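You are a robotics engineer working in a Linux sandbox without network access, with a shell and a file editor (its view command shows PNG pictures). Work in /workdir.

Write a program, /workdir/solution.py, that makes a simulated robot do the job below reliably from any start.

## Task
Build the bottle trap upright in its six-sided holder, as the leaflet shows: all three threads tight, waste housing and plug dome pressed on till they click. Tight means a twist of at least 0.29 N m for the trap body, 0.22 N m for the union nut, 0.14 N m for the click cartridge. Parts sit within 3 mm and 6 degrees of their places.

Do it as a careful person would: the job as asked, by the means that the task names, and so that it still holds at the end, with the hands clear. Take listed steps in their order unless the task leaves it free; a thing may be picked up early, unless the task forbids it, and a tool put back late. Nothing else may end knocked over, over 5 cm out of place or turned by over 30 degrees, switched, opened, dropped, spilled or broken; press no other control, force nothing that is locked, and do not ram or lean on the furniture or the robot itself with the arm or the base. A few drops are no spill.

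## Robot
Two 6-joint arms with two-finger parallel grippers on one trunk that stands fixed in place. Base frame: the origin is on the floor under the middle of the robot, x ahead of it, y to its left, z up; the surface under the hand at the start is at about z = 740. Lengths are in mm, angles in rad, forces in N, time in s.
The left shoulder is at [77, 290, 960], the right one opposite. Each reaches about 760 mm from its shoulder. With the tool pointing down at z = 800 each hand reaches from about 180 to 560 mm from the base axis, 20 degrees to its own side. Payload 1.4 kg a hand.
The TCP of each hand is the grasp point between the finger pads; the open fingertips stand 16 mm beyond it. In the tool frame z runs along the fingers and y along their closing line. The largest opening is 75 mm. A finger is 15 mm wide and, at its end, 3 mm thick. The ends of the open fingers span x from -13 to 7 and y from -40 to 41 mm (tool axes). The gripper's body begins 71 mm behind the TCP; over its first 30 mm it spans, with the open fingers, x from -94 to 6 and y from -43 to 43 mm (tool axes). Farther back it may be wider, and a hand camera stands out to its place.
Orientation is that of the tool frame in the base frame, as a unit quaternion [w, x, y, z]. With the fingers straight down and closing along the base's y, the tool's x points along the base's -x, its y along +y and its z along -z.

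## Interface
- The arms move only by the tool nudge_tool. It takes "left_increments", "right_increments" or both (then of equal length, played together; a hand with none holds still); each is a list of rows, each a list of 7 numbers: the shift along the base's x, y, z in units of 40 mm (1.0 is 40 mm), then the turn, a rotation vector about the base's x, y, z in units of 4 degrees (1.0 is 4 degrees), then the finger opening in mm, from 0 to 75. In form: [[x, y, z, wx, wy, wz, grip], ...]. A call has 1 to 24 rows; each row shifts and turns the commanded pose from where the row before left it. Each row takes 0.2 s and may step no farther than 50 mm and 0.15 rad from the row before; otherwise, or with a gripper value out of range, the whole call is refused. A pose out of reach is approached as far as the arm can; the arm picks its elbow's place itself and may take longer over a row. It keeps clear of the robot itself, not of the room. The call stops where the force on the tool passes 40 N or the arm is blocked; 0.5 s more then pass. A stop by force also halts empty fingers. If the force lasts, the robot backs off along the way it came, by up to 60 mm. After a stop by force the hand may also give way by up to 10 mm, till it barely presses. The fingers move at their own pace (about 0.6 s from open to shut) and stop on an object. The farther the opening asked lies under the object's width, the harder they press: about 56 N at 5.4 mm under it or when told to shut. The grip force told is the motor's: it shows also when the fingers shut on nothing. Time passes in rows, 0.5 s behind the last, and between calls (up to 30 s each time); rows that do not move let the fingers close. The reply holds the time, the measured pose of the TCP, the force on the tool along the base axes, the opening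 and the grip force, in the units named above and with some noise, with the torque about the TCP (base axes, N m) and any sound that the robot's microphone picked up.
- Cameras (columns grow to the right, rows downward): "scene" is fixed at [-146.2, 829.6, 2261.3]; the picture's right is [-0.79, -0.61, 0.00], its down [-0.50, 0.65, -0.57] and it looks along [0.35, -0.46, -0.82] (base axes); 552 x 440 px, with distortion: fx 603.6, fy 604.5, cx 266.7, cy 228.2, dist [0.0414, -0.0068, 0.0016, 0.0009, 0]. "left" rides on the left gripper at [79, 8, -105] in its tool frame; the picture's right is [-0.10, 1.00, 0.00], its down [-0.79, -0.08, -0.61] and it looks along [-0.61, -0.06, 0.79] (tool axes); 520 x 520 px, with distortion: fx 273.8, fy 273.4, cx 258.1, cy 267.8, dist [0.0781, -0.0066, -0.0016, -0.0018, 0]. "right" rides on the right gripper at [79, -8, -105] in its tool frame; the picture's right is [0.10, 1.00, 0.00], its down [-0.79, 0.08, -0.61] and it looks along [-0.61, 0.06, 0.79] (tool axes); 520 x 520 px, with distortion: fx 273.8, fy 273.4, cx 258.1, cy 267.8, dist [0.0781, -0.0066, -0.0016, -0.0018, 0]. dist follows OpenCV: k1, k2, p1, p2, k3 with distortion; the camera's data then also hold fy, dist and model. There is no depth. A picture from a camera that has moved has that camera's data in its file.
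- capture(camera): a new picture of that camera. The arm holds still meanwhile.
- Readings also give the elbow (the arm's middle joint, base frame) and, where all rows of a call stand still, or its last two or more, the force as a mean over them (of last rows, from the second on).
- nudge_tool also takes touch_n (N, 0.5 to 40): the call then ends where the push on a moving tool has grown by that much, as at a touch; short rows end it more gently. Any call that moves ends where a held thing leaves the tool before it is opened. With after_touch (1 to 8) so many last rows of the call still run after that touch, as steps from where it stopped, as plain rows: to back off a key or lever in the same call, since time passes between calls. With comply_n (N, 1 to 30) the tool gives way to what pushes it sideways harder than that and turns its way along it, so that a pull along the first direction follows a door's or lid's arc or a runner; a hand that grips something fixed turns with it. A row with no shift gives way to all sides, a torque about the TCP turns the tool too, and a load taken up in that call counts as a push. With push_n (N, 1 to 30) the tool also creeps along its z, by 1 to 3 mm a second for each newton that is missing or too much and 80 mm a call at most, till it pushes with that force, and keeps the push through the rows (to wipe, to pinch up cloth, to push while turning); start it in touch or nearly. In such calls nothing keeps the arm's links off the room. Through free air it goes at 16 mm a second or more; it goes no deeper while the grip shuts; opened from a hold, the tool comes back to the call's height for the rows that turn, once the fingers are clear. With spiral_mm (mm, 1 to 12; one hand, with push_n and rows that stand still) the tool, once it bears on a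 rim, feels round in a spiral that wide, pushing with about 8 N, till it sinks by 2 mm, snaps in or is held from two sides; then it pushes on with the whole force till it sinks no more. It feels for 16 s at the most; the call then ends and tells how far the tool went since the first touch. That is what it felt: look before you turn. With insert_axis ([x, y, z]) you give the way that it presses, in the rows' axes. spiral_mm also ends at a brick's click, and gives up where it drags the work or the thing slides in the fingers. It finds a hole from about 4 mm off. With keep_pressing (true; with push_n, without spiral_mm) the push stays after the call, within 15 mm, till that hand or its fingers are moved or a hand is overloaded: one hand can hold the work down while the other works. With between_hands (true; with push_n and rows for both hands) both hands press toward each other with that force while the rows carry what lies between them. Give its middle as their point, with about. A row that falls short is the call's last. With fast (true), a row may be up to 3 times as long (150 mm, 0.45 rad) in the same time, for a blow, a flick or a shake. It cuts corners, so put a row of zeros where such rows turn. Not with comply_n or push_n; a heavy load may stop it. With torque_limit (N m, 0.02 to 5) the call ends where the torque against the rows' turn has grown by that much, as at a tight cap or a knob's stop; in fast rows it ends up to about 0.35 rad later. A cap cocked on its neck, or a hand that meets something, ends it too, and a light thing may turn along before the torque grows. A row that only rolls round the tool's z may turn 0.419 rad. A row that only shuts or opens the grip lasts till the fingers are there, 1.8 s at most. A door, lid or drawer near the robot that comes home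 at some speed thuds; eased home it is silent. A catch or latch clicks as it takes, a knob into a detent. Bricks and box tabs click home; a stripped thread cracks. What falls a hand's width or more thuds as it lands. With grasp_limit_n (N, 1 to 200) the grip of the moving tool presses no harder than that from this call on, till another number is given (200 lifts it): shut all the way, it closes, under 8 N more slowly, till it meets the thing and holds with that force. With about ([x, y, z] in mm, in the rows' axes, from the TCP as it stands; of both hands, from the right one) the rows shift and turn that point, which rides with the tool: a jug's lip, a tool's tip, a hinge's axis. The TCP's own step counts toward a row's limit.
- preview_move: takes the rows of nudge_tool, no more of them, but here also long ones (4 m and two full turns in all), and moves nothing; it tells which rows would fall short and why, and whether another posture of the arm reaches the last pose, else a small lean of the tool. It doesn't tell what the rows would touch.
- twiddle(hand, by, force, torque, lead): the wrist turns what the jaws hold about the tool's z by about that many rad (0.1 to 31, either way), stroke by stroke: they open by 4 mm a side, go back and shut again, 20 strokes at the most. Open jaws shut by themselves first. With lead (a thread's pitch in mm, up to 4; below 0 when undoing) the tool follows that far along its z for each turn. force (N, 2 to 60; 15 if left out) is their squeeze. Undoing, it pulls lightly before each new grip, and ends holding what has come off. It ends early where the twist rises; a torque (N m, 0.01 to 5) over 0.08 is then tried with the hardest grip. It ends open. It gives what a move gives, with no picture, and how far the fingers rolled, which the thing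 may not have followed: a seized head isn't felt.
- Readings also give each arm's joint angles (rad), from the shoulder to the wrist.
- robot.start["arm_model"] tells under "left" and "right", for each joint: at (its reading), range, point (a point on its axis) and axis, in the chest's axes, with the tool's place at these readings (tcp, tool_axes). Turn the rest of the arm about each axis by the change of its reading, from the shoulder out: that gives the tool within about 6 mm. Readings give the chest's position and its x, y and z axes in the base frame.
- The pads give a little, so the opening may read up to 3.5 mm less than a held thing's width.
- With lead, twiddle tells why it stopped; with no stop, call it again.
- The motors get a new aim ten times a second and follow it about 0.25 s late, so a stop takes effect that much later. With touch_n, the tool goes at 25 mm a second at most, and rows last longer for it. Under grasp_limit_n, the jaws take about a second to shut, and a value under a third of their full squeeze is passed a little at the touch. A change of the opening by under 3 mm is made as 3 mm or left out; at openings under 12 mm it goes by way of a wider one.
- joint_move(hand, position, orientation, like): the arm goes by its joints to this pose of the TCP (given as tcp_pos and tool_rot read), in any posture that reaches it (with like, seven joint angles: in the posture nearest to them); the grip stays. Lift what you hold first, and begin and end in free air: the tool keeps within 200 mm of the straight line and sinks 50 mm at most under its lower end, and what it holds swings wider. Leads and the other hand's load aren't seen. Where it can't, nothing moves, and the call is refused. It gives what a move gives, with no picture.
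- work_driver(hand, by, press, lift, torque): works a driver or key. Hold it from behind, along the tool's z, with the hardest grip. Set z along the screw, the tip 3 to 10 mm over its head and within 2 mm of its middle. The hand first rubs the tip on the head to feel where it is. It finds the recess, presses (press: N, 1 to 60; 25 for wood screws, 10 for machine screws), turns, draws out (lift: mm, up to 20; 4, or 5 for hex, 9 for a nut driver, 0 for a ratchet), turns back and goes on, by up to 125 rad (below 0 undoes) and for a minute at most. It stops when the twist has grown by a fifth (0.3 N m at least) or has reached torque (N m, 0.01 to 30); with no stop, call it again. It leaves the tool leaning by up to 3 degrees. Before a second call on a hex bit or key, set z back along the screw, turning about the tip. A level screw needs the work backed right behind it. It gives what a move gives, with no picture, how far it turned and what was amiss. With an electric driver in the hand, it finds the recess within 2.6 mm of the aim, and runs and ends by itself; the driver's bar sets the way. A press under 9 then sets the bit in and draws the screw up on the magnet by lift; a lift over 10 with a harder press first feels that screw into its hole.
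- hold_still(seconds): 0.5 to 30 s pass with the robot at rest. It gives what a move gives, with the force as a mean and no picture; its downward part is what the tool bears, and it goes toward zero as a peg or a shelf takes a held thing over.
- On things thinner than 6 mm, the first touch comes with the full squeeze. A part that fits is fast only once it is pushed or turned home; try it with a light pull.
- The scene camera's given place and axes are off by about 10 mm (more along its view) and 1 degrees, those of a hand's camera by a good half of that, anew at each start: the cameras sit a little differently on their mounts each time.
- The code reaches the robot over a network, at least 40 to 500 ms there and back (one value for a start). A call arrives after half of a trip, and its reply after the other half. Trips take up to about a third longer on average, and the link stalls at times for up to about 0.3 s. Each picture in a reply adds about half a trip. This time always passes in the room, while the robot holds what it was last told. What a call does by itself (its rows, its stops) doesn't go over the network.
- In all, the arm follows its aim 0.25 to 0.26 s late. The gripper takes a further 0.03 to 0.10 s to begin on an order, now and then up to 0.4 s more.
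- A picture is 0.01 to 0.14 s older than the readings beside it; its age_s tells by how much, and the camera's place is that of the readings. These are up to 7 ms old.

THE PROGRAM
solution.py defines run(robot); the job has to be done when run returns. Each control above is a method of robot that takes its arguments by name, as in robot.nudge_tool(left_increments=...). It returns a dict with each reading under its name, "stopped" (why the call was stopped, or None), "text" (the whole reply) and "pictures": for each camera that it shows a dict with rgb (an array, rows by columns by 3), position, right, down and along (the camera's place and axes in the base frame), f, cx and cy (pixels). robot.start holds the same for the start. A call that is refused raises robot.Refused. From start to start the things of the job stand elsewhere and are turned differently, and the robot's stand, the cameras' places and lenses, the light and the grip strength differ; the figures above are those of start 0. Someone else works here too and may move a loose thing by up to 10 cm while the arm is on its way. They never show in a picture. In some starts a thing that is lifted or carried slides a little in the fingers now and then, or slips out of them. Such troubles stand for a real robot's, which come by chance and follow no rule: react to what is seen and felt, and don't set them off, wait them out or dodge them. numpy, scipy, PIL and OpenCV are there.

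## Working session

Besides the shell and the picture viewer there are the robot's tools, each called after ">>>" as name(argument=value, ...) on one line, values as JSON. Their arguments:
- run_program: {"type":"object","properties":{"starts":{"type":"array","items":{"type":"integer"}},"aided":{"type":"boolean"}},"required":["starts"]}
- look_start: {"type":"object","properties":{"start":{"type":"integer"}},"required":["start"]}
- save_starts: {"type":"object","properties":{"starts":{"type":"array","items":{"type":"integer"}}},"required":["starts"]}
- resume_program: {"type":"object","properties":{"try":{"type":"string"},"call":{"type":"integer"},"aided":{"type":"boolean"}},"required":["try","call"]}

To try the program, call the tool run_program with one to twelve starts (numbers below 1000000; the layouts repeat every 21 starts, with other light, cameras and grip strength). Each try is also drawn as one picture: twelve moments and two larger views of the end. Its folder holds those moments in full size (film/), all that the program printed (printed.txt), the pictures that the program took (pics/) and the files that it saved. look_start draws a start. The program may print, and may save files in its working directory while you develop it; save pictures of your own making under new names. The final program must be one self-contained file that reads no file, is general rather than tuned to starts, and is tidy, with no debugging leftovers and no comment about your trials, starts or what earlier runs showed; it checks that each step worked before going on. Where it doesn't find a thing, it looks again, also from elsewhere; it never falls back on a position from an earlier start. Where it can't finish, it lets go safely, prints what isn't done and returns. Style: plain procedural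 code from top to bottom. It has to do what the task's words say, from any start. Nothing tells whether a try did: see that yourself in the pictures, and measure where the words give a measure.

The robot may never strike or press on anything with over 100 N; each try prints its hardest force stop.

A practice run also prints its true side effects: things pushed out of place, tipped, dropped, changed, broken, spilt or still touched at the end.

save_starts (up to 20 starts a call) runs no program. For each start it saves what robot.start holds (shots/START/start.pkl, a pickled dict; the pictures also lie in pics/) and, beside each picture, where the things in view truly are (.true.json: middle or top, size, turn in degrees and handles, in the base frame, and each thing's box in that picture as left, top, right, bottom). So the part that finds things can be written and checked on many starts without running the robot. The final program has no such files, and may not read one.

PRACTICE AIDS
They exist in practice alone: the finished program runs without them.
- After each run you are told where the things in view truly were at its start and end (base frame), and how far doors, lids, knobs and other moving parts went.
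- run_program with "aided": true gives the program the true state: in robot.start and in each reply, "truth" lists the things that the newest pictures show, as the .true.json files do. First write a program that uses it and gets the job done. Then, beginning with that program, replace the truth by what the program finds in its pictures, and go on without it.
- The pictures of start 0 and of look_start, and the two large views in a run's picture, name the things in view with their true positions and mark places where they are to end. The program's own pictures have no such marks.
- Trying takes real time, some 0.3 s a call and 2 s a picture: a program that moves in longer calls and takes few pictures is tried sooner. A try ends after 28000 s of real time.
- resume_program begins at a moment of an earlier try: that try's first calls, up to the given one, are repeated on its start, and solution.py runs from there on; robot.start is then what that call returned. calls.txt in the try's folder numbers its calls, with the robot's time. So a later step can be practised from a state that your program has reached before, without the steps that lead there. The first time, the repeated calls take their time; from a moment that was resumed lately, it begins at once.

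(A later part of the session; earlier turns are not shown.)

```bash
cd /workdir/dev; cat src/40_see.py src/45_shapes.py src/46_parts.py src/55_world.py
```

```text
# ---------------------------------------------------------------- pictures

# A shut finger in the tool frame: its outline as the hand's camera sees it, and convex pieces that cover it.
FINGER = np.array([[-43.1, 1.8, -28.8], [-18.4, 0.23, -0.3], [-4.4, 0.05, 14.8], [5.7, 0.23, 15.4],
                   [6.8, 2.47, 14.9], [6.8, 7.4, -12.3], [6.95, 22.5, -48.8]])
GRIPPER_PIECES = [np.vstack([FINGER[1:6], [[6.8, 0.6, -12.3], [-29, 0.9, -12.3]]]),
                  np.vstack([FINGER[[0, 5, 6]], [[6.8, 0.6, -12.3], [-29, 0.9, -12.3], [7, 25, -75], [7, 2, -75], [-75, 2, -60]]]),
                  np.array([[7, 25, -60], [7, -40, -60], [40, 25, -110], [40, -40, -110], [-80, 25, -60], [-80, -40, -60]])]
FINGERS, COVERED = 1, 2  # marks for what hides a pixel


def make_view(picture, hand=None):
    """A picture with its camera's true pose, what is hidden in it, and a store for images that are worked out from it."""
    u, _, vt = np.linalg.svd(np.array([picture["right"], picture["down"], picture["along"]], float).T)
    view = SimpleNamespace(lens=picture, rgb=picture["rgb"], hand=hand, pose=(np.array(picture["position"], float), u @ vt))
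    view.hidden, view.store = np.zeros(view.rgb.shape[:2], np.uint8), {}
    if hand:
        view.read = with_backlash(hand, compose(view.pose, invert(mount(hand))))
        view.gap = S.gap[hand]
        locate_view(view)
    return view


def planes(view):
    """The colour planes in which edges are sought."""
    if "planes" not in view.store:
        red, green, blue = np.moveaxis(16 * np.sqrt(view.rgb.astype(np.float32) + 4), 2, 0)
        view.store["planes"] = cv2.GaussianBlur(np.dstack([(red + green + blue) / 3, 1.5 * (red - green), 0.4 * (red + green) - 0.8 * blue]), (0, 0), 0.6)
    return view.store["planes"]


def locate_view(view):
    view.tool = true_pose(view.hand, view.read)
    view.pose = compose(view.tool, mount(view.hand, S.errors[view.hand]))
    view.hidden = np.zeros_like(view.hidden)
    for piece, mark in zip(GRIPPER_PIECES, (FINGERS, FINGERS, COVERED)):
        for side in (1, -1):
            hide(view, place(view.tool, (piece + [0, view.gap / 2, 0]) * [1, side, 1]), mark)


def hide_hand(view, hand, point):
    """Marks where the other hand's fingers stand in front of a point."""
    for side in (1, -1):
        pieces = [place(here(hand), (piece + [0, S.gap[hand] / 2, 0]) * [1, side, 1]) for piece in GRIPPER_PIECES]
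        if norm((pieces[0][1] - view.pose[0])[:2]) < norm((point - view.pose[0])[:2]) + 5:
            for piece in pieces:
                hide(view, piece, COVERED, 3)


def hide(view, corners, mark, margin=2):
    """Marks the part of the picture that a convex thing covers."""
    between = np.vstack([(share * corners[:, None] + (1 - share) * corners).reshape(-1, 3) for share in (0.5, 0.7, 0.9)])
    between = between[(between - view.pose[0]) @ view.pose[1][:, 2] > 12]
    if len(between):
        hull = cv2.convexHull(np.round(np.clip(pixels(view, between), -3000, 3000)).astype(np.int32))
        cv2.fillConvexPoly(view.hidden, hull, mark)
        cv2.polylines(view.hidden, [hull], True, mark, 2 * margin)


def look(camera):
    picture = S.robot.capture(camera=camera)["pictures"][camera]
    return make_view(picture, camera if camera in SIDE else None)


def lens_pixels(lens, points):
    depth = np.maximum(points[..., 2], 1e-3)
    x, y = points[..., 0] / depth, points[..., 1] / depth
    k1, k2, p1, p2 = lens.get("dist", [0] * 4)[:4]
    r2 = np.minimum(x * x + y * y, 4)
    k = 1 + k1 * r2 + k2 * r2 * r2
    return np.stack([lens["f"] * (x * k + 2 * p1 * x * y + p2 * (r2 + 2 * x * x)) + lens["cx"],
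                     lens.get("fy", lens["f"]) * (y * k + p1 * (r2 + 2 * y * y) + 2 * p2 * x * y) + lens["cy"]], -1)


def pixels(view, points):
    return lens_pixels(view.lens, (np.asarray(points, float) - view.pose[0]) @ view.pose[1])


def sample(image, uv, blend=cv2.INTER_LINEAR):
    """The image at a grid or list of pixel places; zero outside."""
    if uv.ndim == 2:
        return sample(image, uv[None], blend)[0]
    return cv2.remap(image, np.clip(uv.astype(np.float32), -9, 9999), None, blend)


def in_sight(view, uv, between=False):
    """Which pixel places are in the picture and not hidden; the fingers don't hide what is between them."""
    height, width = view.hidden.shape
    within = (np.abs(uv[..., 0] - width / 2) < width / 2 - 5) & (np.abs(uv[..., 1] - height / 2) < height / 2 - 5)
    return within & (sample(view.hidden, uv, cv2.INTER_NEAREST) <= FINGERS * between)


def trace(view, outline, pose):
    """An outline's points that a picture shows: in space, in pixels, their normals, and if they lie between the fingers."""
    points, tangents = outline(place(invert(pose), view.pose[0]))
    points = np.vstack([place(pose, points), view.pose[0] - view.pose[1][:, 2]])
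    between = np.abs((points - view.tool[0]) @ view.tool[1][:, 1]) < view.gap / 2 + 1 if view.hand else np.zeros(len(points), bool)
    uv = pixels(view, points)
    seen = in_sight(view, uv, between) & ((points - view.pose[0]) @ view.pose[1][:, 2] > 20)
    along = unit(pixels(view, points[seen] + 0.05 * tangents[seen[:-1]] @ pose[1].T) - uv[seen])
    return points[seen], uv[seen], along[:, ::-1] * [-1, 1], between[seen]


def find_edges(view, uv, normals, reach, colour=None, between=np.zeros(1, bool)):
    """For each point, how far along its normal the best edge lies, and how clear that edge is."""
    steps = np.arange(-reach - 1.5, reach + 1.51, 0.5)
    lines = uv[:, None] + steps[None, :, None] * normals[:, None]
    along = (normals[:, ::-1] * [1, -1])[:, None]
    profile = sum(sample(planes(view), lines + k * along) for k in (-1, 0, 1)) / 3
    change = profile[:, 2:] - profile[:, :-2]
    slope = norm(change) if colour is None else np.maximum(change @ colour, 0)
    steps = steps[1:-1]
    middle = slope[:, 1:-1]
    peak = (middle >= slope[:, :-2]) & (middle > slope[:, 2:]) & in_sight(view, lines[:, 2:-2], between[:, None])
    merit = peak * np.minimum(middle, 25) ** 0.7 * np.exp(-0.5 * (steps[1:-1] / (0.6 * reach)) ** 2)
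    best = merit.argmax(1) + 1
    a, b, c = (slope[np.arange(len(uv)), best + k] for k in (-1, 0, 1))
    found = merit.max(1) > 0
    offset = steps[best] + 0.25 * (a - c) / np.minimum(a - 2 * b + c, -1e-6)
    return np.where(found, offset, 0), found * np.clip((b - 1.5) / 8, 0, 1)


def edge_terms(view, outline, pose, reach, colour=None):
    """An outline's misses in a picture, their weights, and how a shift and turn of the pose changes them."""
    points, uv, normals, between = trace(view, outline, pose)
    if not len(points):
        return np.zeros(0), np.zeros(0), np.zeros((0, 6))
    misses, weights = find_edges(view, uv, normals, reach, colour, between)
    shift = np.stack([((pixels(view, points + 0.05 * e) - uv) * normals).sum(1) / 0.05 for e in np.eye(3)], 1)
    return misses, weights, np.hstack([shift, np.cross(points - pose[0], shift)])


def sight_lines(views, point):
    """The directions in which pictures aren't trusted: where both hands see a thing, its distance from each follows from the other's picture."""
    return [unit(point - view.pose[0]) * (len({view.hand for view in views}) > 1) for view in views]


def fit_pose(views, outline, pose, spread, reaches=(6, 4, 3, 2, 1.5), colour=None, centre=None, farther=0.0):
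    """Moves a thing's pose till its outline lies on the pictures' edges.

    spread tells how far the pose may stray from centre (the first pose if left out): three shifts and
    three turns in the base axes, or their covariance. The fit's support is the share of the outline found.
    """
    centre = pose if centre is None else centre
    spread = np.asarray(spread, float)
    prior = np.eye(6 + len(views)) / 25
    prior[:6, :6] = np.diag(spread ** -2.0) if spread.ndim == 1 else np.linalg.inv(spread)
    sights, farther = sight_lines(views, pose[0]), farther + np.zeros(len(views))
    for reach in reaches:
        terms = [edge_terms(view, outline, (pose[0] + by * sight, pose[1]), reach, colour) for view, sight, by in zip(views, sights, farther)]
        misses, weights, J = (np.concatenate(t) for t in zip(*terms))
        J = np.hstack([J, np.vstack([np.outer(t[2][:, :3] @ sight, own) for t, sight, own in zip(terms, sights, np.eye(len(views)))])])
        strayed = np.r_[pose[0] - centre[0], turn_vector(pose[1] @ centre[1].T), farther]
        step = 0 * strayed
        for scale in (reach, reach / 2, reach / 3, reach / 4):
            trust = weights / (1 + ((misses - J @ step) / scale) ** 2) ** 2 / max(reach / 2, 1.0) ** 2
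            information = J.T @ (J * trust[:, None])
            step = np.linalg.solve(information + prior, J.T @ (trust * misses) - prior @ strayed)
        pose, farther = (pose[0] + step[:3], turn(step[3:6]) @ pose[1]), farther + step[6:]
    hits = np.sqrt(weights) * np.exp(-0.5 * ((misses - J @ step) / 0.6) ** 2)
    by_view = np.split(hits, np.cumsum([len(t[0]) for t in terms])[:-1])
    return SimpleNamespace(pose=pose, farther=farther, information=information[:6, :6], count=len(hits), support=hits.sum() / max(len(hits), 1),
                           least=min((part.mean() for part in by_view if len(part) > 10), default=0),
                           strayed=(strayed + step) @ prior @ (strayed + step))


def edge_maps(view, blur):
    """How clear an edge there is at each pixel, for eight directions, stacked into one image; clutter counts against it."""
    if blur not in view.store:
        gx, gy = (cv2.Sobel(planes(view), cv2.CV_32F, k, 1 - k, scale=1 / 8) for k in (1, 0))
        xx, xy, yy = (gx * gx).sum(2), (gx * gy).sum(2), (gy * gy).sum(2)
        angle = np.arctan2(2 * xy, xx - yy) / 2
        slope = np.sqrt(np.hypot(2 * xy, xx - yy))
        grid = np.dstack(np.meshgrid(*(np.arange(n, dtype=np.float32) for n in slope.shape[::-1])))
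        across = np.dstack([np.cos(angle), np.sin(angle)])
        crest = slope >= np.maximum(sample(slope, grid + across), sample(slope, grid - across))
        clear = crest * np.sqrt(np.clip((slope - 1.5) / 7, 0, 1))
        maps = [clear * np.cos(angle - k * np.pi / 8) ** 12 for k in range(8)]
        maps = [np.minimum(2.5 * blur * cv2.GaussianBlur(m, (0, 0), blur), 1) for m in np.float32(maps)]
        view.store[blur] = np.uint8(np.vstack([120 * (m + 1 - 0.7 * cv2.blur(m, (21, 21))) + 0.5 for m in maps]))
    return view.store[blur]


def scan(view, outline, pose, shifts, blur=1.0):
    """For each shift of a thing, how much of its outline then lies on edges: the sum, and how many points show."""
    points, _, normals, between = trace(view, outline, pose)
    if not len(points):
        return np.zeros(len(shifts)), np.zeros(len(shifts))
    uv = lens_pixels(view.lens, np.float32((points - view.pose[0]) @ view.pose[1]) + np.float32(shifts @ view.pose[1])[:, None])
    seen = in_sight(view, uv, between)
    uv[..., 1] += view.hidden.shape[0] * (np.round(np.arctan2(normals[:, 1], normals[:, 0]) * 8 / np.pi) % 8)
    return (sample(edge_maps(view, blur), uv) * seen).sum(1) / 120 - seen.sum(1), seen.sum(1)


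def peaks(scores, places, apart, count):
    """The indices of the best scores whose places lie apart."""
    scores, found = np.array(scores, float), []
    while len(found) < count and scores.max() > -np.inf:
        found.append(scores.argmax())
        scores[norm(places - places[found[-1]]) < apart] = -np.inf
    return found


def freeze(outline, pose, views):
    """An outline that stays as the cameras see it at this pose."""
    eyes = np.array([place(invert(pose), view.pose[0]) for view in views])
    shown = [outline(eye) for eye in eyes]
    return lambda eye: shown[norm(eyes - eye).argmin()]


def locate(views, outline, guesses, spread):
    """Finds a thing within twice the spread (a covariance) of one of some guessed poses; the first is the likeliest."""
    sizes, axes = np.linalg.eigh(spread[:3, :3])
    pixel = min(norm(guesses[0][0] - view.pose[0]) / view.lens["f"] for view in views)
    for blur in (1.0, 1.5, 2.2, 3.2):
        step = 1.4 * blur * pixel
        counts = (2 * np.sqrt(sizes) / step).astype(int)
        if np.prod(2 * counts + 1) < min(5000, 15000 / len(guesses)):
            break
    shifts = np.stack(np.meshgrid(*(np.arange(-n, n + 1) * step for n in counts)), -1).reshape(-1, 3) @ axes.T
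    penalty = 0.01 * (shifts @ np.linalg.inv(spread[:3, :3]) * shifts).sum(1)
    finds = []
    for guess in guesses:
        frozen = freeze(outline, guess, views)
        total, count = np.sum([scan(view, frozen, guess, shifts - np.outer(shifts @ sight, sight), blur)
                               for view, sight in zip(views, sight_lines(views, guess[0]))], 0)
        scores = total / max(count.max(), 1) - penalty
        finds += [(scores[k], guess, frozen, shifts[k], max(count.max(), 1)) for k in peaks(scores, shifts, 2.5 * step, 3)]
    fits = []
    for _, guess, frozen, shift, count in sorted(finds, key=lambda find: -find[0])[:min(2 + len(guesses), 8)]:
        fit = fit_pose(views, frozen, (guess[0] + shift, guess[1]), spread, (2 + 2 * blur, 3, 2, 1.5), centre=guess)
        fits.append((fit.support * min(fit.count / count + 0.2, 1) - 0.01 * fit.strayed + 0.02 * (guess is guesses[0]), fit, guess))
    _, fit, guess = max(fits, key=lambda fit: fit[0])
    return fit_pose(views, outline, fit.pose, spread, (2, 1.5), centre=guess, farther=fit.farther)
# ---------------------------------------------------------------- turned shapes

def turned(profile, pose=(np.zeros(3), np.eye(3))):
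    """A solid of revolution from its profile: corners (radius, height, shows as a crease), counter-clockwise."""
    profile = np.array(profile, float)
    section = np.zeros((int(5 * profile[:, 1].max()) + 12, int(5 * profile[:, 0].max()) + 7), np.uint8)
    cv2.fillPoly(section, [np.round(80 * (profile[:, :2] + [0, 1])).astype(np.int32)], 1, shift=4)
    return SimpleNamespace(profile=profile, pose=pose, section=cv2.erode(section, np.ones((4, 4), np.uint8)))


def shifted(pieces, pose):
    return [SimpleNamespace(**{**vars(piece), "pose": compose(pose, piece.pose)}) for piece in pieces]


def inside(pieces, points):
    found = np.zeros(points.shape[:-1], bool)
    for piece in pieces:
        local = (points - piece.pose[0]) @ piece.pose[1]
        uv = 5 * np.stack([np.hypot(local[..., 0], local[..., 1]), local[..., 2] + 1], -1)
        found |= sample(piece.section, uv, cv2.INTER_NEAREST) > 0
    return found


def turned_edges(piece, eye, spacing):
    """Points and directions along the rims and flanks of a turned piece that may show from the eye."""
    eye = place(invert(piece.pose), eye)
    toward, far = bearing(eye), np.hypot(*eye[:2])
    corners = piece.profile[:, :2]
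    sides = np.roll(corners, -1, 0) - corners
    normals = unit(sides[:, ::-1] * [1, -1])
    points, tangents = [np.zeros((0, 3))], [np.zeros((0, 3))]
    for k, (radius, height, crease) in enumerate(piece.profile):
        if radius > 1:
            angles = np.linspace(-np.pi, np.pi, 2 * int(np.pi * radius / spacing) + 6, endpoint=False)
            sight = unit(np.c_[far * np.cos(angles) - radius, far * np.sin(angles), 0 * angles + eye[2] - height])[:, ::2]
            before, after = sight @ normals[k - 1], sight @ normals[k]
            rim = (before * after < 0) & (normals[k - 1] @ sides[k] < 0)
            shows = rim | (np.minimum(before, after) > 0.12) & bool(crease)
            ways = np.c_[np.cos(angles + toward), np.sin(angles + toward), 0 * angles][shows]
            points.append(radius * ways + [0, 0, height])
            tangents.append(np.cross(UP, ways) * np.where(before > 0, -1, 1)[shows, None])
        if normals[k, 0] > 0.05 and norm(sides[k]) > 2.5:
            cosine = (radius - normals[k, 1] * (eye[2] - height) / normals[k, 0]) / max(far, 1e-6)
            count = int(norm(sides[k]) / spacing) + 1
            for side in (1, -1) if abs(cosine) < 1 else ():
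                plane = np.array([level(toward + side * np.arccos(cosine)), UP])
                points.append((corners[k] + sides[k] * (np.arange(count)[:, None] + 0.5) / count) @ plane)
                tangents.append(np.tile(-side * unit(sides[k]) @ plane, (count, 1)))
    return place(piece.pose, np.vstack(points)), np.vstack(tangents) @ piece.pose[1].T
# ---------------------------------------------------------------- the parts, in the leaflet's order

def part(profile, grips, squeeze, mate, seat, let_go=0.0, lying=None, slope=0.0, free=0.0):
    """Describes a part.

    grips: (width, height that the fingertips go down to, distance from the axis); squeeze: the grip in N; mate: what it goes on;
    seat: its foot's height in the trap; let_go: how far above that it is let go; lying: its middle's height when it lies on its side;
    free: how far it goes down past its mate's top before the fit gets close.
    """
    radius = max(corner[0] for corner in profile)
    return SimpleNamespace(pieces=[turned(profile)], grips=[(*grip, 0)[:3] for grip in grips], squeeze=squeeze, mate=mate, seat=seat,
                           let_go=let_go, lying=lying or radius, slope=slope, free=free, height=max(corner[1] for corner in profile), radius=radius)


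PARTS = {
    "cup": part([(0, 0, 0), (22, 0, 0), (22, 14, 0), (28, 19, 0), (28, 44, 1), (24.45, 44, 0), (24.45, 57.3, 0), (23.5, 58, 0),
                 (21.25, 58, 1), (21.25, 15, 0), (0, 15, 0)], [(56, 24)], 30, "holder", 8),
    "seal": part([(25.35, 1, 0), (26.1, 0, 0), (29, 0, 0), (30, 1, 0), (30, 3, 0), (29, 4, 0), (26.1, 4, 0), (25.35, 3, 0)],
                 [(4.6, -1.5, 27.7), (4.6, -1.5, -27.7)], 12, "cup", 52, 17),
    "body": part([(26.1, 0, 1), (29.7, 0, 1), (29.7, 14, 0), (28.1, 14, 0), (28.1, 53, 1), (25, 56, 1), (20.5, 56, 0), (20.5, 70, 0),
                  (19.5, 72, 0), (17.65, 72, 1), (17.65, 20, 0), (26.1, 20, 0)], [(41, 58), (60, 9)], 40, "cup", 56, 6, 28.3, 0.04),
    "tube": part([(14, 0, 0), (15.4, 0, 0), (16, 0.8, 0), (16, 99.2, 0), (15.4, 100, 0), (14, 100, 1)], [(32, 74)], 30, "body", 84),
    "washer": part([(17.5, 0, 1), (19.1, 0, 1), (20.5, 8, 1), (16.4, 8, 1)], [(41, -2)], 12, "tube", 128, 3),
    "nut": part([(21.5, 0, 1), (25.8, 0, 1), (25.8, 21, 0), (24, 24, 1), (16.7, 24, 1), (16.7, 21, 0), (21.5, 21, 0)], [(52, 5)], 30, "tube", 116, 6, free=18),
    "housing": part([(16.5, 0, 1), (21.1, 0, 1), (21.1, 19.3, 0), (24.1, 22, 0), (24.1, 40, 0), (29, 40, 0), (29, 44, 1), (21.5, 44, 0),
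                     (21.5, 47.6, 0), (20.3, 49, 0), (18.65, 49, 1), (18.65, 20, 0), (0, 20, 0), (0, 19, 0), (16.5, 19, 0)], [(58, 33)], 200, "tube", 168, 1),
    "gasket": part([(22, 0, 0), (29, 0, 1), (29, 7, 0), (28, 8, 0), (22.8, 8, 0), (22, 7.2, 0)], [(7, 2.5, 25.5), (7, 2.5, -25.5)], 12, "housing", 212, 7.5),
    "strainer": part([(4.5, 0, 0), (16.3, 0, 0), (17.85, 1.5, 0), (17.85, 18, 0), (30, 18, 0), (29.25, 20.2, 1), (18, 22, 1),
                      (15.6, 18, 1), (15.6, 2, 0), (4.5, 2, 0)], [(60, 11), (5, 20, 26)], 25, "housing", 201, 12),
    "cartridge": part([(0, 0, 0), (3, 0, 0), (3.75, 1, 0), (3.75, 18, 0), (10.9, 18, 1), (10.9, 50, 1), (4.1, 50, 0), (4.1, 57.3, 0),
                       (3.3, 58, 0), (0, 58, 0)], [(22, 40), (22, 30), (22, 36)], 30, "strainer", 186, 5, free=18),
    "dome": part([(0, 0, 0), (12.3, 0, 1), (12.3, 9, 1), (29, 9, 1), (28.2, 16.4, 1), (21, 19.2, 0), (11, 21.3, 0), (0, 22, 0)],
                 [(58, 5)], 200, "cartridge", 236, 1),
}
PARTS["body"].pieces.append(turned([(13.15, 20, 0), (15.8, 20, 0), (15.8, 47, 1), (13.15, 47, 1)], (np.array([0, 0, 35.0]), ry(np.pi / 2))))
CLICKS = "housing", "dome"
CUP_FOOT = 45.0, 14.0  # across flats, height


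def foot_edges(eye):
    """The edges of the cup's six-sided foot that face the eye."""
    corners = hexagon(CUP_FOOT[0])
    points, tangents = prism_edges(corners, 0, CUP_FOOT[1], eye, 3, rim_only=True)
    heights = np.arange(1.0, CUP_FOOT[1], 1.5)
    upright = np.array([[*corner, z] for corner in corners for z in heights])
    low = points[:, 2] < 1
    return np.vstack([points[low], upright]), np.vstack([tangents[low], np.tile(UP, (len(upright), 1))])


def part_outline(name, others=(), pose=(np.zeros(3), np.eye(3)), anchor=0.0, spacing=3.0):
    """The outline of a part or the holder at a pose, less what it and other parts (name, pose) hide.

    It is given about the point at the height anchor on the part's axis.
    """
    pieces = PARTS[name].pieces if name in PARTS else []
    covers = [piece for other, at in others for piece in shifted(PARTS[other].pieces, compose(invert(pose), at))]

    def solid(points):
        found = inside([*pieces, *covers], points)
        if name == "cup":
            found |= (across_flats(points) < CUP_FOOT[0] - 0.6) & (np.abs(points[..., 2] - CUP_FOOT[1] / 2) < CUP_FOOT[1] / 2 - 0.2)
            if "holder" in S.fixed and norm((pose[0] - S.fixed["holder"][0])[:2]) < 20:
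                found |= holder_solid(place(compose(invert(S.fixed["holder"]), pose), points))
        return found

    def outline(eye):
        eye = eye + anchor * UP
        curves = [turned_edges(piece, eye, spacing) for piece in pieces] or [holder_outline(eye)]
        if name == "cup":
            above = curves[0][0][:, 2] > CUP_FOOT[1] + 0.5
            curves = [(curves[0][0][above], curves[0][1][above]), foot_edges(eye)]
        points, tangents = unhidden(curves, eye, solid, 100)
        return points - anchor * UP, tangents
    return outline
# ---------------------------------------------------------------- what stands on the table

# Blocks (middle, half size, turn) that make up the holder and the rack.
FIXED_BLOCKS = {"holder": [([0, 0, 3], [50, 70, 3.5], 0)] + [([0, 0, 10], [20.9, 36.1, 9], k * np.pi / 3) for k in range(3)],
                "rack": [([0, 0, 3], [40, 120, 3.5], 0), ([0, 17.5, 10], [12, 93, 4], 0), ([0, -102, 14], [13, 13, 13], 0)]}
LEAFLET_LEAN, LEAFLET_HALF = 0.35, 210.0
TRUNK, TRUNK_HALF = np.array([0, 0, 830.0]), np.array([160, 430, 30.0])  # the slab that carries the arms


def part_blocks(name, pose):
    """Cylinders that cover a part."""
    blocks = []
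    for piece in shifted(PARTS[name].pieces, pose):
        for (r0, z0, _), (r1, z1, _) in zip(piece.profile, np.roll(piece.profile, -1, 0)):
            if z1 > z0 + 1.5:
                blocks.append(((place(piece.pose, [0, 0, (z0 + z1) / 2]), piece.pose[1]), [max(r0, r1)] * 2 + [(z1 - z0) / 2], True))
    return blocks


def fixed_blocks(name):
    return [(compose(S.fixed[name], (middle, rz(yaw))), half, False) for middle, half, yaw in FIXED_BLOCKS[name]]


def seat_pose(name, yaw=0.0, above=0.0):
    return compose(S.fixed["holder"], ([0, 0, PARTS[name].seat + above], rz(yaw)))


def parts_before(name):
    return list(PARTS)[:list(PARTS).index(name)]


def obstacles(but=(), turn_of=None):
    """Blocks that cover everything the arms could hit, but for the named things: now, or when a part's turn has come."""
    blocks = [((TRUNK, np.eye(3)), TRUNK_HALF + 13, False)] + [((shoulder(hand) - 35 * UP, np.eye(3)), [70, 70, 85], True) for hand in SIDE]
    if S.unseen:
        blocks.append(((np.array([0, 0, TABLE]), np.eye(3)), [1000, 1000, PARTS["tube"].height], False))
    for name, pose in S.fixed.items():
        if name == "leaflet" and name not in but:
            blocks.append((compose(pose, ([57, 0, 130], ry(LEAFLET_LEAN))), [10, 215, 145] + S.leaflet_doubt, False))
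        elif name not in but:
            blocks += fixed_blocks(name)
    for name, pose in S.places.items():
        if name not in but:
            due = turn_of and name in parts_before(turn_of) and name not in S.built
            blocks += part_blocks(name, seat_pose(name) if due else pose)
    return blocks


def part_balls(name, pose):
    """Balls that roughly cover a part."""
    balls = []
    for (middle, axes), (radius, _, half), _ in part_blocks(name, pose):
        size = min(radius, max(half, 4))
        rim = [(radius - size) * level(a) for a in np.arange(8) * np.pi / 4]
        balls += [[*(middle + axes @ (at + [0, 0, z])), size] for at in rim for z in {size - half, 0, half - size} if z == 0 or half > size]
    return np.array(balls)
```

```bash
cd /workdir/dev; cat src/65_survey.py src/66_find.py src/70_grasp.py
```

```text
# ---------------------------------------------------------------- finding the parts

def view_of(target, distance, earlier=()):
    """Takes a picture of a spot on the table, from a side from which the earlier ones don't show it."""
    under = TRUNK_HALF[:2] + 60 - [target[0], abs(target[1])]
    if under.min() > 0:
        target = target + ([under[0], 0, 0] if under[0] < under[1] else [0, under[1] * np.sign(target[1]), 0])
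    sights = [unit(target - view.pose[0]) for view in earlier if norm(target - view.pose[0]) < 1.5 * distance and in_sight(view, pixels(view, [target]))[0]]
    choices = []
    for hand in (hand for hand in SIDE if target[1] * SIDE[hand] > -150):
        room = room_for(hand)
        for aside in np.arange(-75, 76, 15) * DEG:
            for tilt, farther in ((-15, 1), (0, 1), (12, 1), (24, 1), (36, 1), (0, 1.25), (24, 1.25), (36, 1.25), (36, 1.6), (48, 1.6), (48, 2.1)):
                pose = viewpoint(hand, target, tool(bearing(target - shoulder(hand)) + aside, tilt * DEG), farther * distance, (0, -0.45))
                if slack(hand, pose) > 0.1 and room(pose) > 30:
                    eye = place(pose, mount(hand)[0])
                    novelty = min([norm(unit(target - eye) - seen) for seen in sights] + [0.6]) + unscreened(eye, target + 10 * UP)
                    choices.append((2 * novelty - farther - 0.1 * abs(aside) - 0.01 * abs(tilt - 24) - norm(target - shoulder(hand)) / 2000, hand, pose))
    if not choices:
        raise Trouble("a spot on the table can't be looked at")
    _, hand, pose = max(choices, key=lambda choice: choice[0])
    S.grip[hand] = 75.0
    travel(hand, pose)
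    return look(hand)


def look_round(earlier=()):
    """Pictures of all the table round the holder, of each spot from two new sides."""
    views = []
    for y in (400, 135, -135, -400):
        for x in (-160, -160, 140, 140):
            views.append(view_of(place(S.fixed["holder"], [x, y, 0]), 320, [*earlier, *views]))
            learn_from(views[-1])
    return views
# How each paint differs from the table's, as logarithms of red over green and of green over blue.
PAINTS = {"table": (0, 0), "plain": (0.13, -0.09), "wood": (0.4, 0.32), "red": (1.1, 0.29), "blue": (-0.4, -0.68), "brass": (0.41, 1.26)}
# What gives a part away, as paint_spots takes it. The tube mirrors the table, but its mouth is dark.
PATCHES = {"plain": ("plain", 22, 17, 52, 12), "seal": ("black", 12, 27.5, 42, 3), "tube": ("black", 98, 5, 24, 4), "washer": ("blue", 14, 18, 36, 2),
           "gasket": ("red", 6, 25, 42, 2), "cartridge": ("brass", 14, 6, 32, 2)}


def shows(view, points):
    """Which points of space are in a picture's free part."""
    return in_sight(view, pixels(view, points)) & ((points - view.pose[0]) @ view.pose[1][:, 2] > 20)


def table_grid(cell):
    x, y = np.meshgrid(np.arange(-360, 381, cell), np.arange(-600, 601, cell), indexing="ij")
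    return place(S.fixed["holder"], np.dstack([x, y, 0 * x]))


def paint(view, name):
    """Where a picture shows one of the paints, or black."""
    if not hasattr(view, "paints"):
        logs = np.log(cv2.GaussianBlur(view.rgb.astype(np.float32), (0, 0), 1) + 6)
        spots = table_grid(15)[6:-14, 6:-6].reshape(-1, 3)
        spots = spots[shows(view, spots)]
        logs -= np.median(sample(logs, pixels(view, spots)) if len(spots) > 20 else logs[:200].reshape(-1, 3), 0)
        view.paints = cdist((logs[..., :2] - logs[..., 1:]).reshape(-1, 2), list(PAINTS.values())).argmin(1).reshape(view.hidden.shape).astype(np.uint8)
        view.black = logs.mean(2) < -1.15
    return np.float32(view.black if name == "black" else view.paints == list(PAINTS).index(name))


def stencil(view, name):
    """A picture in which nothing but one paint shows."""
    return SimpleNamespace(**{**vars(view), "store": {"planes": cv2.GaussianBlur(np.dstack([40 * paint(view, name)] * 3), (0, 0), 1.2)}})


def leaflet_outline(eye):
    """The leaflet's lower edge and the lower ends of its sides."""
    slope = ry(LEAFLET_LEAN)[:, 2]
    foot = [([0, y, 0], [0, 1, 0]) for y in np.linspace(-LEAFLET_HALF, LEAFLET_HALF, 30)]
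    sides = [(up * slope + [0, y, 0], slope) for y in (-LEAFLET_HALF, LEAFLET_HALF) for up in np.arange(4, 70, 4)]
    return [np.array(column, float) for column in zip(*foot, *sides)]


def find_leaflet(views):
    """Finds the leaflet by where it covers the table."""
    start = S.fixed["leaflet"]
    line = place(start, [[20, y, 20] for y in range(-300, 301, 50)])
    views = sorted(views, key=lambda view: -shows(view, line).sum())[:8]
    masks = [stencil(view, "table") for view in views]
    guesses = [(start[0], start[1] @ rz(a * DEG)) for a in sorted(range(-20, 21, 4), key=abs)]
    S.fixed["leaflet"] = locate(masks, leaflet_outline, guesses, spread_in(start[1], [30, 75, 0.5], [0.1, 0.1, 3])).pose
    S.leaflet_doubt = np.zeros(3)


def unscreened(eye, points):
    """Which points neither the leaflet nor the robot's trunk covers, seen from a place."""
    ends = np.array([(TRUNK + side * (TRUNK_HALF + 4) - eye) / (points - eye + 1e-6) for side in (-1, 1)])
    past_trunk = np.maximum(ends.min(0).max(-1), 0) > np.minimum(ends.max(0).min(-1), 1)
    page = invert(compose(S.fixed["leaflet"], (np.zeros(3), ry(LEAFLET_LEAN))))
    eye, points = place(page, eye), place(page, points)
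    crossing = eye + (points - eye) * (eye[0] / np.minimum(eye[0] - points[..., :1], -1e-6))
    return past_trunk & ((points[..., 0] < 0) | (np.abs(crossing[..., 1]) > LEAFLET_HALF + 5))


def paint_spots(views, colour, height, radius, clear, count):
    """The places at a height over the table where the pictures agree on a ring of paint with none at the distance clear round it."""
    cell = 5
    grid = table_grid(cell) + height * UP
    total, weights = 0, 0.1
    for view in views:
        sight = view.pose[0] - grid
        weight = shows(view, grid) * unscreened(view.pose[0], grid) * (sight[..., 2] / norm(sight)) ** 2 * (300 / np.maximum(norm(sight), 250)) ** 2
        total, weights = total + weight * sample(paint(view, colour), pixels(view, grid)), weights + weight
    plan = cv2.GaussianBlur(np.float32(total / weights), (0, 0), 0.6)
    cells = np.dstack(np.indices(plan.shape)[::-1])
    ring, round_it = ([sample(plan, cells + r / cell * level(a)[:2]) for a in np.arange(12) * np.pi / 6] for r in (radius, clear))
    page = place(invert(S.fixed["leaflet"]), grid)
    free = (page[..., 0] < -5) | (np.abs(page[..., 1]) > LEAFLET_HALF + 15)
    scores = (free * (np.mean(ring, 0) - np.percentile(round_it, 75, 0))).ravel()
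    grid, paints = grid.reshape(-1, 3), (free * plan ** 3).ravel() + 1e-9
    spots = [grid[k] for k in peaks(scores, grid, 0.9 * clear, count) if scores[k] > max(0.25 * scores.max(), 0.05)]
    for _ in range(3):
        spots = [np.average(grid, 0, paints * (norm(grid - spot) < 0.9 * clear)) for spot in spots]
    return spots


def rest_poses(name, fallen):
    """The ways in which a part may rest on the table: lists of its turns, and its middle's height."""
    part, yaws = PARTS[name], np.arange(0, 360, 15) * DEG
    turns = yaws[:4] if name == "cup" else yaws if name == "body" else [0]
    upright = [([rz(yaw) @ rx(flip) for yaw in turns], part.height / 2) for flip in (0, np.pi)]
    lying = [([rz(yaw) @ rx(np.pi / 2 + part.slope) @ rz(roll) for yaw in yaws], part.lying) for roll in ((-0.25, np.pi + 0.25) if name == "body" else (0,))]
    if not fallen:
        return lying if name in ("body", "cartridge") else upright[:1]
    return upright[:1 if name in ("seal", "tube", "gasket") else 2] * (name != "cartridge") + lying * (part.height > 15)


def ground_under(spot):
    """The height of the table, the rack's rails or the wooden plates at a spot."""
    tops = [pose[0][2] + half[2] for pose, half, _ in fixed_blocks("holder") + fixed_blocks("rack")[:2]
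            if (np.abs(place(invert(pose), spot))[:2] < np.add(half[:2], 3)).all()]
    return max([TABLE] + tops)


def best_views(views, spot, radius):
    """The few nearest pictures that show all of a spot from above."""
    ring = spot + radius * np.array([level(a) for a in np.arange(6)] + [UP])
    merits = [(shows(view, ring) & unscreened(view.pose[0], ring)).mean() ** 3 * (view.pose[0] - spot)[2] / max(norm(view.pose[0] - spot), 200) ** 2
              for view in views]
    return [views[k] for k in np.argsort(merits)[::-1][:3] if merits[k] > 0.4 * max(merits)]


def fit_resting(views, name, spot, turns, height):
    """Fits a part that rests in one of some turns with its middle near a spot."""
    part = PARTS[name]
    middle = np.array([*spot[:2], ground_under(spot) + height])
    views = best_views(views, middle, part.radius)
    if not views:
        return SimpleNamespace(score=0)
    lies, perched = not standing((0, turns[0] * np.sign(turns[0][2, 2]))), name == "cartridge"
    spread = spread_in(np.eye(3), [7, 7, 5 if perched else 2], [7 if perched else 2] * 2 + [8] if lies else [0.5, 0.5, 8 if len(turns) > 1 else 0.01])
    outline = part_outline(name, anchor=part.height / 2, spacing=4)
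    fit = locate(views, outline, [(middle, R) for R in turns], spread)
    alone = [fit_pose([view], outline, fit.pose, [2] * 3 + [DEG] * 3, (3, 1.5)) for view in views]
    fit.score = np.average([own.support for own in alone], weights=[own.count + 1 for own in alone]) - 0.005 * fit.strayed
    fit.pose = place(fit.pose, -part.height / 2 * UP), fit.pose[1]
    return fit


def find_parts(views, names, fallen=False):
    """Finds parts in pictures of the table, the clearest first, away from those that are known; gives the names of those not found."""
    finds, sought = [], {}
    for name in names:
        for turns, height in rest_poses(name, fallen):
            patch = PATCHES[name if name in PATCHES and (name != "tube" or height > PARTS[name].radius) else "plain"]
            sought.setdefault(patch, []).append((name, turns, height))
    for patch, rests in sought.items():
        for spot in paint_spots(views, *patch):
            if all(norm((spot - centre_of(other, pose))[:2]) > 15 for other, pose in S.places.items() if other not in names):
                finds += [(fit_resting(views, name, spot, turns, height), name) for name, turns, height in rests]
            for view in views:
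                view.store.clear()
    missing, colours = list(names), {name: PATCHES.get(name, PATCHES["plain"])[0] for name in PARTS}
    for fit, name in sorted(finds, key=lambda find: -find[0].score):
        alike = [centre_of(other, pose) for other, pose in S.places.items() if other not in missing and colours[other] == colours[name]]
        if name in missing and fit.score > 0.35 and all(norm((centre_of(name, fit.pose) - at)[:2]) > 35 for at in alike):
            S.places[name] = fit.pose
            missing.remove(name)
    return missing
# ---------------------------------------------------------------- choosing grasps

PAD = np.array([-2.0, 0.0, 8.0])  # the point of the finger pads that is put on a part's axis


def grasp(name, zone, heading, tilt, roll=0.0):
    """The tool's pose in a part's frame. Rolled by a quarter turn, it takes a flange by its faces."""
    R = tool(heading, tilt)
    pad = PAD + [0, 0, (2, 2, 5)[zone] * (name == "cartridge")]
    dip = max((R @ (pad - corner))[2] for corner in FINGER[2:5] * [1, 0, 1])
    _, height, aside = PARTS[name].grips[zone]
    point = height * UP - aside * level(heading) if abs(roll) > 1 else (height + dip) * UP + aside * R[:, 1]
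    return point - R @ rz(roll) @ pad, R @ rz(roll)


def opening_for(name, zone):
    return min(PARTS[name].grips[zone][0] + 18, 75)


def by_wall(name):
    return PARTS[name].grips[0][2] != 0


def standing(pose):
    return pose[1][2, 2] > 0.8


def centre_of(name, pose):
    return place(pose, PARTS[name].height / 2 * UP)


def grounded(name, pose):
    """A part's pose, raised if it seems to reach into the table."""
    least = PARTS[name].height / 2 if abs(pose[1][2, 2]) > 0.9 else PARTS[name].lying
    return pose[0] + max(TABLE + least - centre_of(name, pose)[2], 0) * UP, pose[1]


def backed(pose, distance=50.0):
    """The pose from which the hand comes in to this one."""
    return pose[0] - distance * unit(pose[1][:, 2] - 0.4 * UP), pose[1]


def grasps(name, pose):
    """Ways to hold a part that rests at this pose: (zone, heading, tilt, roll) in its own frame."""
    if standing(pose):
        leans = [(zone, tilt, 0) for zone in range(1 + by_wall(name)) for tilt in (-24, -12, 0, 12, 22, 30, 37, 43, 48, 52, 56, 61)]
        leans += [(1, 68, roll) for roll in (-90, 90) if name == "strainer"]
        return [(zone, heading, tilt * DEG, roll * DEG) for heading in np.arange(0, 360, 15) * DEG for zone, tilt, roll in leans]
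    below = bearing(-pose[1][2])
    zones = [zone for zone, grip in enumerate(PARTS[name].grips) if not grip[2]]
    return [(zone, below + slope * DEG + (tilt < 0) * np.pi, tilt * DEG, roll * DEG) for zone in zones
            for slope in (0, -12, 12, -24, 24) for tilt in (*range(42, 143, 6), *range(-138, -37, 6))
            for roll in ((0, -16, 16) if name == "cartridge" else (0,))]


def merit(hand, pose, balls, nearest, brush=0.0, elbow=0.6):
    """How comfortably a hand gets to a pose and away again, if it may seem to brush things by so much; zero where it can't."""
    ease = min(slack(hand, pose, elbow), 0.4)
    if ease < 0.03 or slack(hand, backed(pose), elbow) < 0.03:
        return 0.0
    room = min(nearest(arm_balls(hand, at, balls)) for at in (pose, backed(pose, 20), backed(pose)))
    return np.interp(room, [-brush, 0, 0.8, 4], [0, 0.3 * (brush > 0), 0.6, 1]) * (ease / 0.4) ** 0.5 * (1 - 0.8 * abs(pose[1][2, 1]))


def pick_options(name, turn_of=None):
    """The grasps that can be made on a resting part, the best first: (merit, hand, way)."""
    pose, options = grounded(name, S.places[name]), []
    nearest, itself = surroundings(obstacles([name], turn_of)), surroundings(part_blocks(name, (np.zeros(3), np.eye(3))), False)
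    for hand in SIDE:
        for zone, (width, _, aside) in enumerate(PARTS[name].grips):
            balls, shut = hand_balls(hand, opening_for(name, zone)), hand_balls(hand, width + 3)
            for way in (way for way in grasps(name, pose) if way[0] == zone):
                at = compose(pose, grasp(name, *way))
                worth = merit(hand, at, balls, nearest, 2.5)
                if worth and (aside or itself(np.c_[place(grasp(name, *way[:3]), shut[:, :3]), shut[:, 3]]) > 0):
                    straight = 0.7 + 0.3 * np.cos(bearing(at[1][:, 1]) - bearing(at[0] - shoulder(hand)) - np.pi / 2)
                    tries = sum(norm(at[0] - old[0]) < 30 and np.trace(at[1].T @ old[1]) > 2.85 for old in S.tried)
                    options.append((worth * straight * 0.6 ** tries * (0.5 if way[3] or zone > 1 else 1), hand, way))
    return sorted(options, reverse=True)


def rise(name):
    """How far above its seat a part is clear of those before it."""
    return max([HOLDER_TOP] + [PARTS[other].seat + PARTS[other].height for other in parts_before(name)]) - PARTS[name].seat


def seat_chooser(name):
    """A function that tells, for a grasp, how well the part can be brought to its seat and by which turn: (merit, yaw)."""
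    nearest, known = surroundings(obstacles([name, "holder"] if name == "cup" else [name], name)), {}

    def best_turn(hand, way):
        zone, heading, tilt, roll = way
        width, _, aside = PARTS[name].grips[zone]
        if zone and not aside or roll or not 0 <= tilt < (45 if name in CLICKS else 92) * DEG:
            return 0.0, 0.0
        hold, balls = grasp(name, *way), hand_balls(hand, width + 10, 7)
        outward = bearing(S.fixed["holder"][0] - shoulder(hand)) - bearing(S.fixed["holder"][1][:, 0]) - heading
        best = 0.0, 0.0
        for yaw in np.arange(6) * 60 * DEG if name == "cup" else outward + np.array([0, -20, 20, -45, 45, -70, 70]) * DEG:
            worth = merit(hand, compose(seat_pose(name, yaw, PARTS[name].let_go + 3), hold), balls, nearest, elbow=BENT_ELBOW)
            if worth and slack(hand, compose(seat_pose(name, yaw, rise(name) + 25), hold)) > 0.05:
                lean = 1 - 0.5 * abs(tilt - (12 if aside else 30) * DEG)
                best = max(best, (worth * lean * (0.55 + 0.45 * np.cos(yaw - outward)), yaw))
        return best

    def choose(hand, way):
        key = hand, way[0], *way[2:], round(wrap(way[1], 60 * DEG), 2) if name == "cup" else 0
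        if key not in known:
            known[key] = way[1], *best_turn(hand, way)
        heading, worth, yaw = known[key]
        return worth, yaw + heading - way[1]
    return choose


def plan_direct(name, options):
    """The best of some grasps for taking a part straight to its seat: (merit, hand, way, yaw)."""
    choose = seat_chooser(name)
    return max(((worth * at_seat, hand, way, yaw) for worth, hand, way in options for at_seat, yaw in [choose(hand, way)]), default=(0,))


def laid_down(name, pose, spot, yaw):
    """A resting part's pose when it is turned about the upright and put on the bare table at a spot."""
    R = pose[1]
    if standing(pose):
        return np.array([*spot, TABLE]), rz(yaw) @ swing(R[:, 2], UP) @ R
    R = rz(yaw) @ swing(R[:, 2], unit(R[:, 2] * [1, 1, name == "body"])) @ R
    return np.array([*spot, TABLE + PARTS[name].lying]) - PARTS[name].height / 2 * R[:, 2], R


def plan_move(name, options):
    """The best way to put a part where it can be taken better: (merit, hand, way, new pose)."""
    pose, now, then = S.places[name], obstacles([name]), obstacles([name], name)
    near_now, near_then, clear, choose = surroundings(now), surroundings(then), surroundings(now + then, False), seat_chooser(name)
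    size = np.hypot(PARTS[name].radius, PARTS[name].height / 2 * (not standing(pose)))
    spots = [(x, y) for x in range(240, 580, 40) for y in range(-480, 481, 40) if clear(np.array([[x, y, TABLE + 15, size]])) > 25]
    flat = laid_down(name, pose, spots[0], 0)
    finals = [(choose(hand, way)[0], hand, way) for hand in SIDE for way in grasps(name, flat)
              if standing(pose) or abs((flat[1] @ grasp(name, *way)[1])[2, 1]) < 0.1]
    finals = [final for final in finals if final[0] > 0.5 * max(finals)[0]] or options
    random, balls, best = np.random.default_rng(0), {}, (0,)

    def worth_at(staged, option, nearest):
        worth, hand, way = option
        if (hand, way[0]) not in balls:
            balls[hand, way[0]] = hand_balls(hand, opening_for(name, way[0]))
        return worth * merit(hand, compose(staged, grasp(name, *way)), balls[hand, way[0]], nearest, 4)

    for _ in range(2500):
        staged = laid_down(name, pose, spots[random.integers(len(spots))], random.uniform(-np.pi, np.pi))
        first = options[int(random.random() ** 2 * len(options))]
        ease = worth_at(staged, first, near_now)
        if ease * (max(finals)[0] + 0.02) > best[0]:
            later = max(worth_at(staged, finals[k], near_then) for k in random.integers(len(finals), size=6))
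            roomy = min(clear(np.array([[*centre_of(name, staged), size]])), 70) / 70
            near = np.exp(-((norm((centre_of(name, staged) - shoulder(first[1]))[:2]) - 370) / 200) ** 2)
            best = max(best, (ease * (later + 0.02 * near) * roomy, *first[1:], staged), key=lambda plan: plan[0])
    return best


def in_the_way(name):
    """Whether a part should be moved before its turn: it has rolled against something, or the trap would bar it."""
    pose = S.places[name]
    if name == "cartridge" and surroundings(obstacles([name, "rack", "leaflet"]), False)(part_balls(name, pose)) < 4:
        return bool(pick_options(name))
    if norm((centre_of(name, pose) - S.fixed["holder"][0])[:2]) > 160:
        return False
    now, then = (max(pick_options(name, turn_of), default=(0,))[0] for turn_of in (None, name))
    return then < 0.4 and now > 1.5 * then
```

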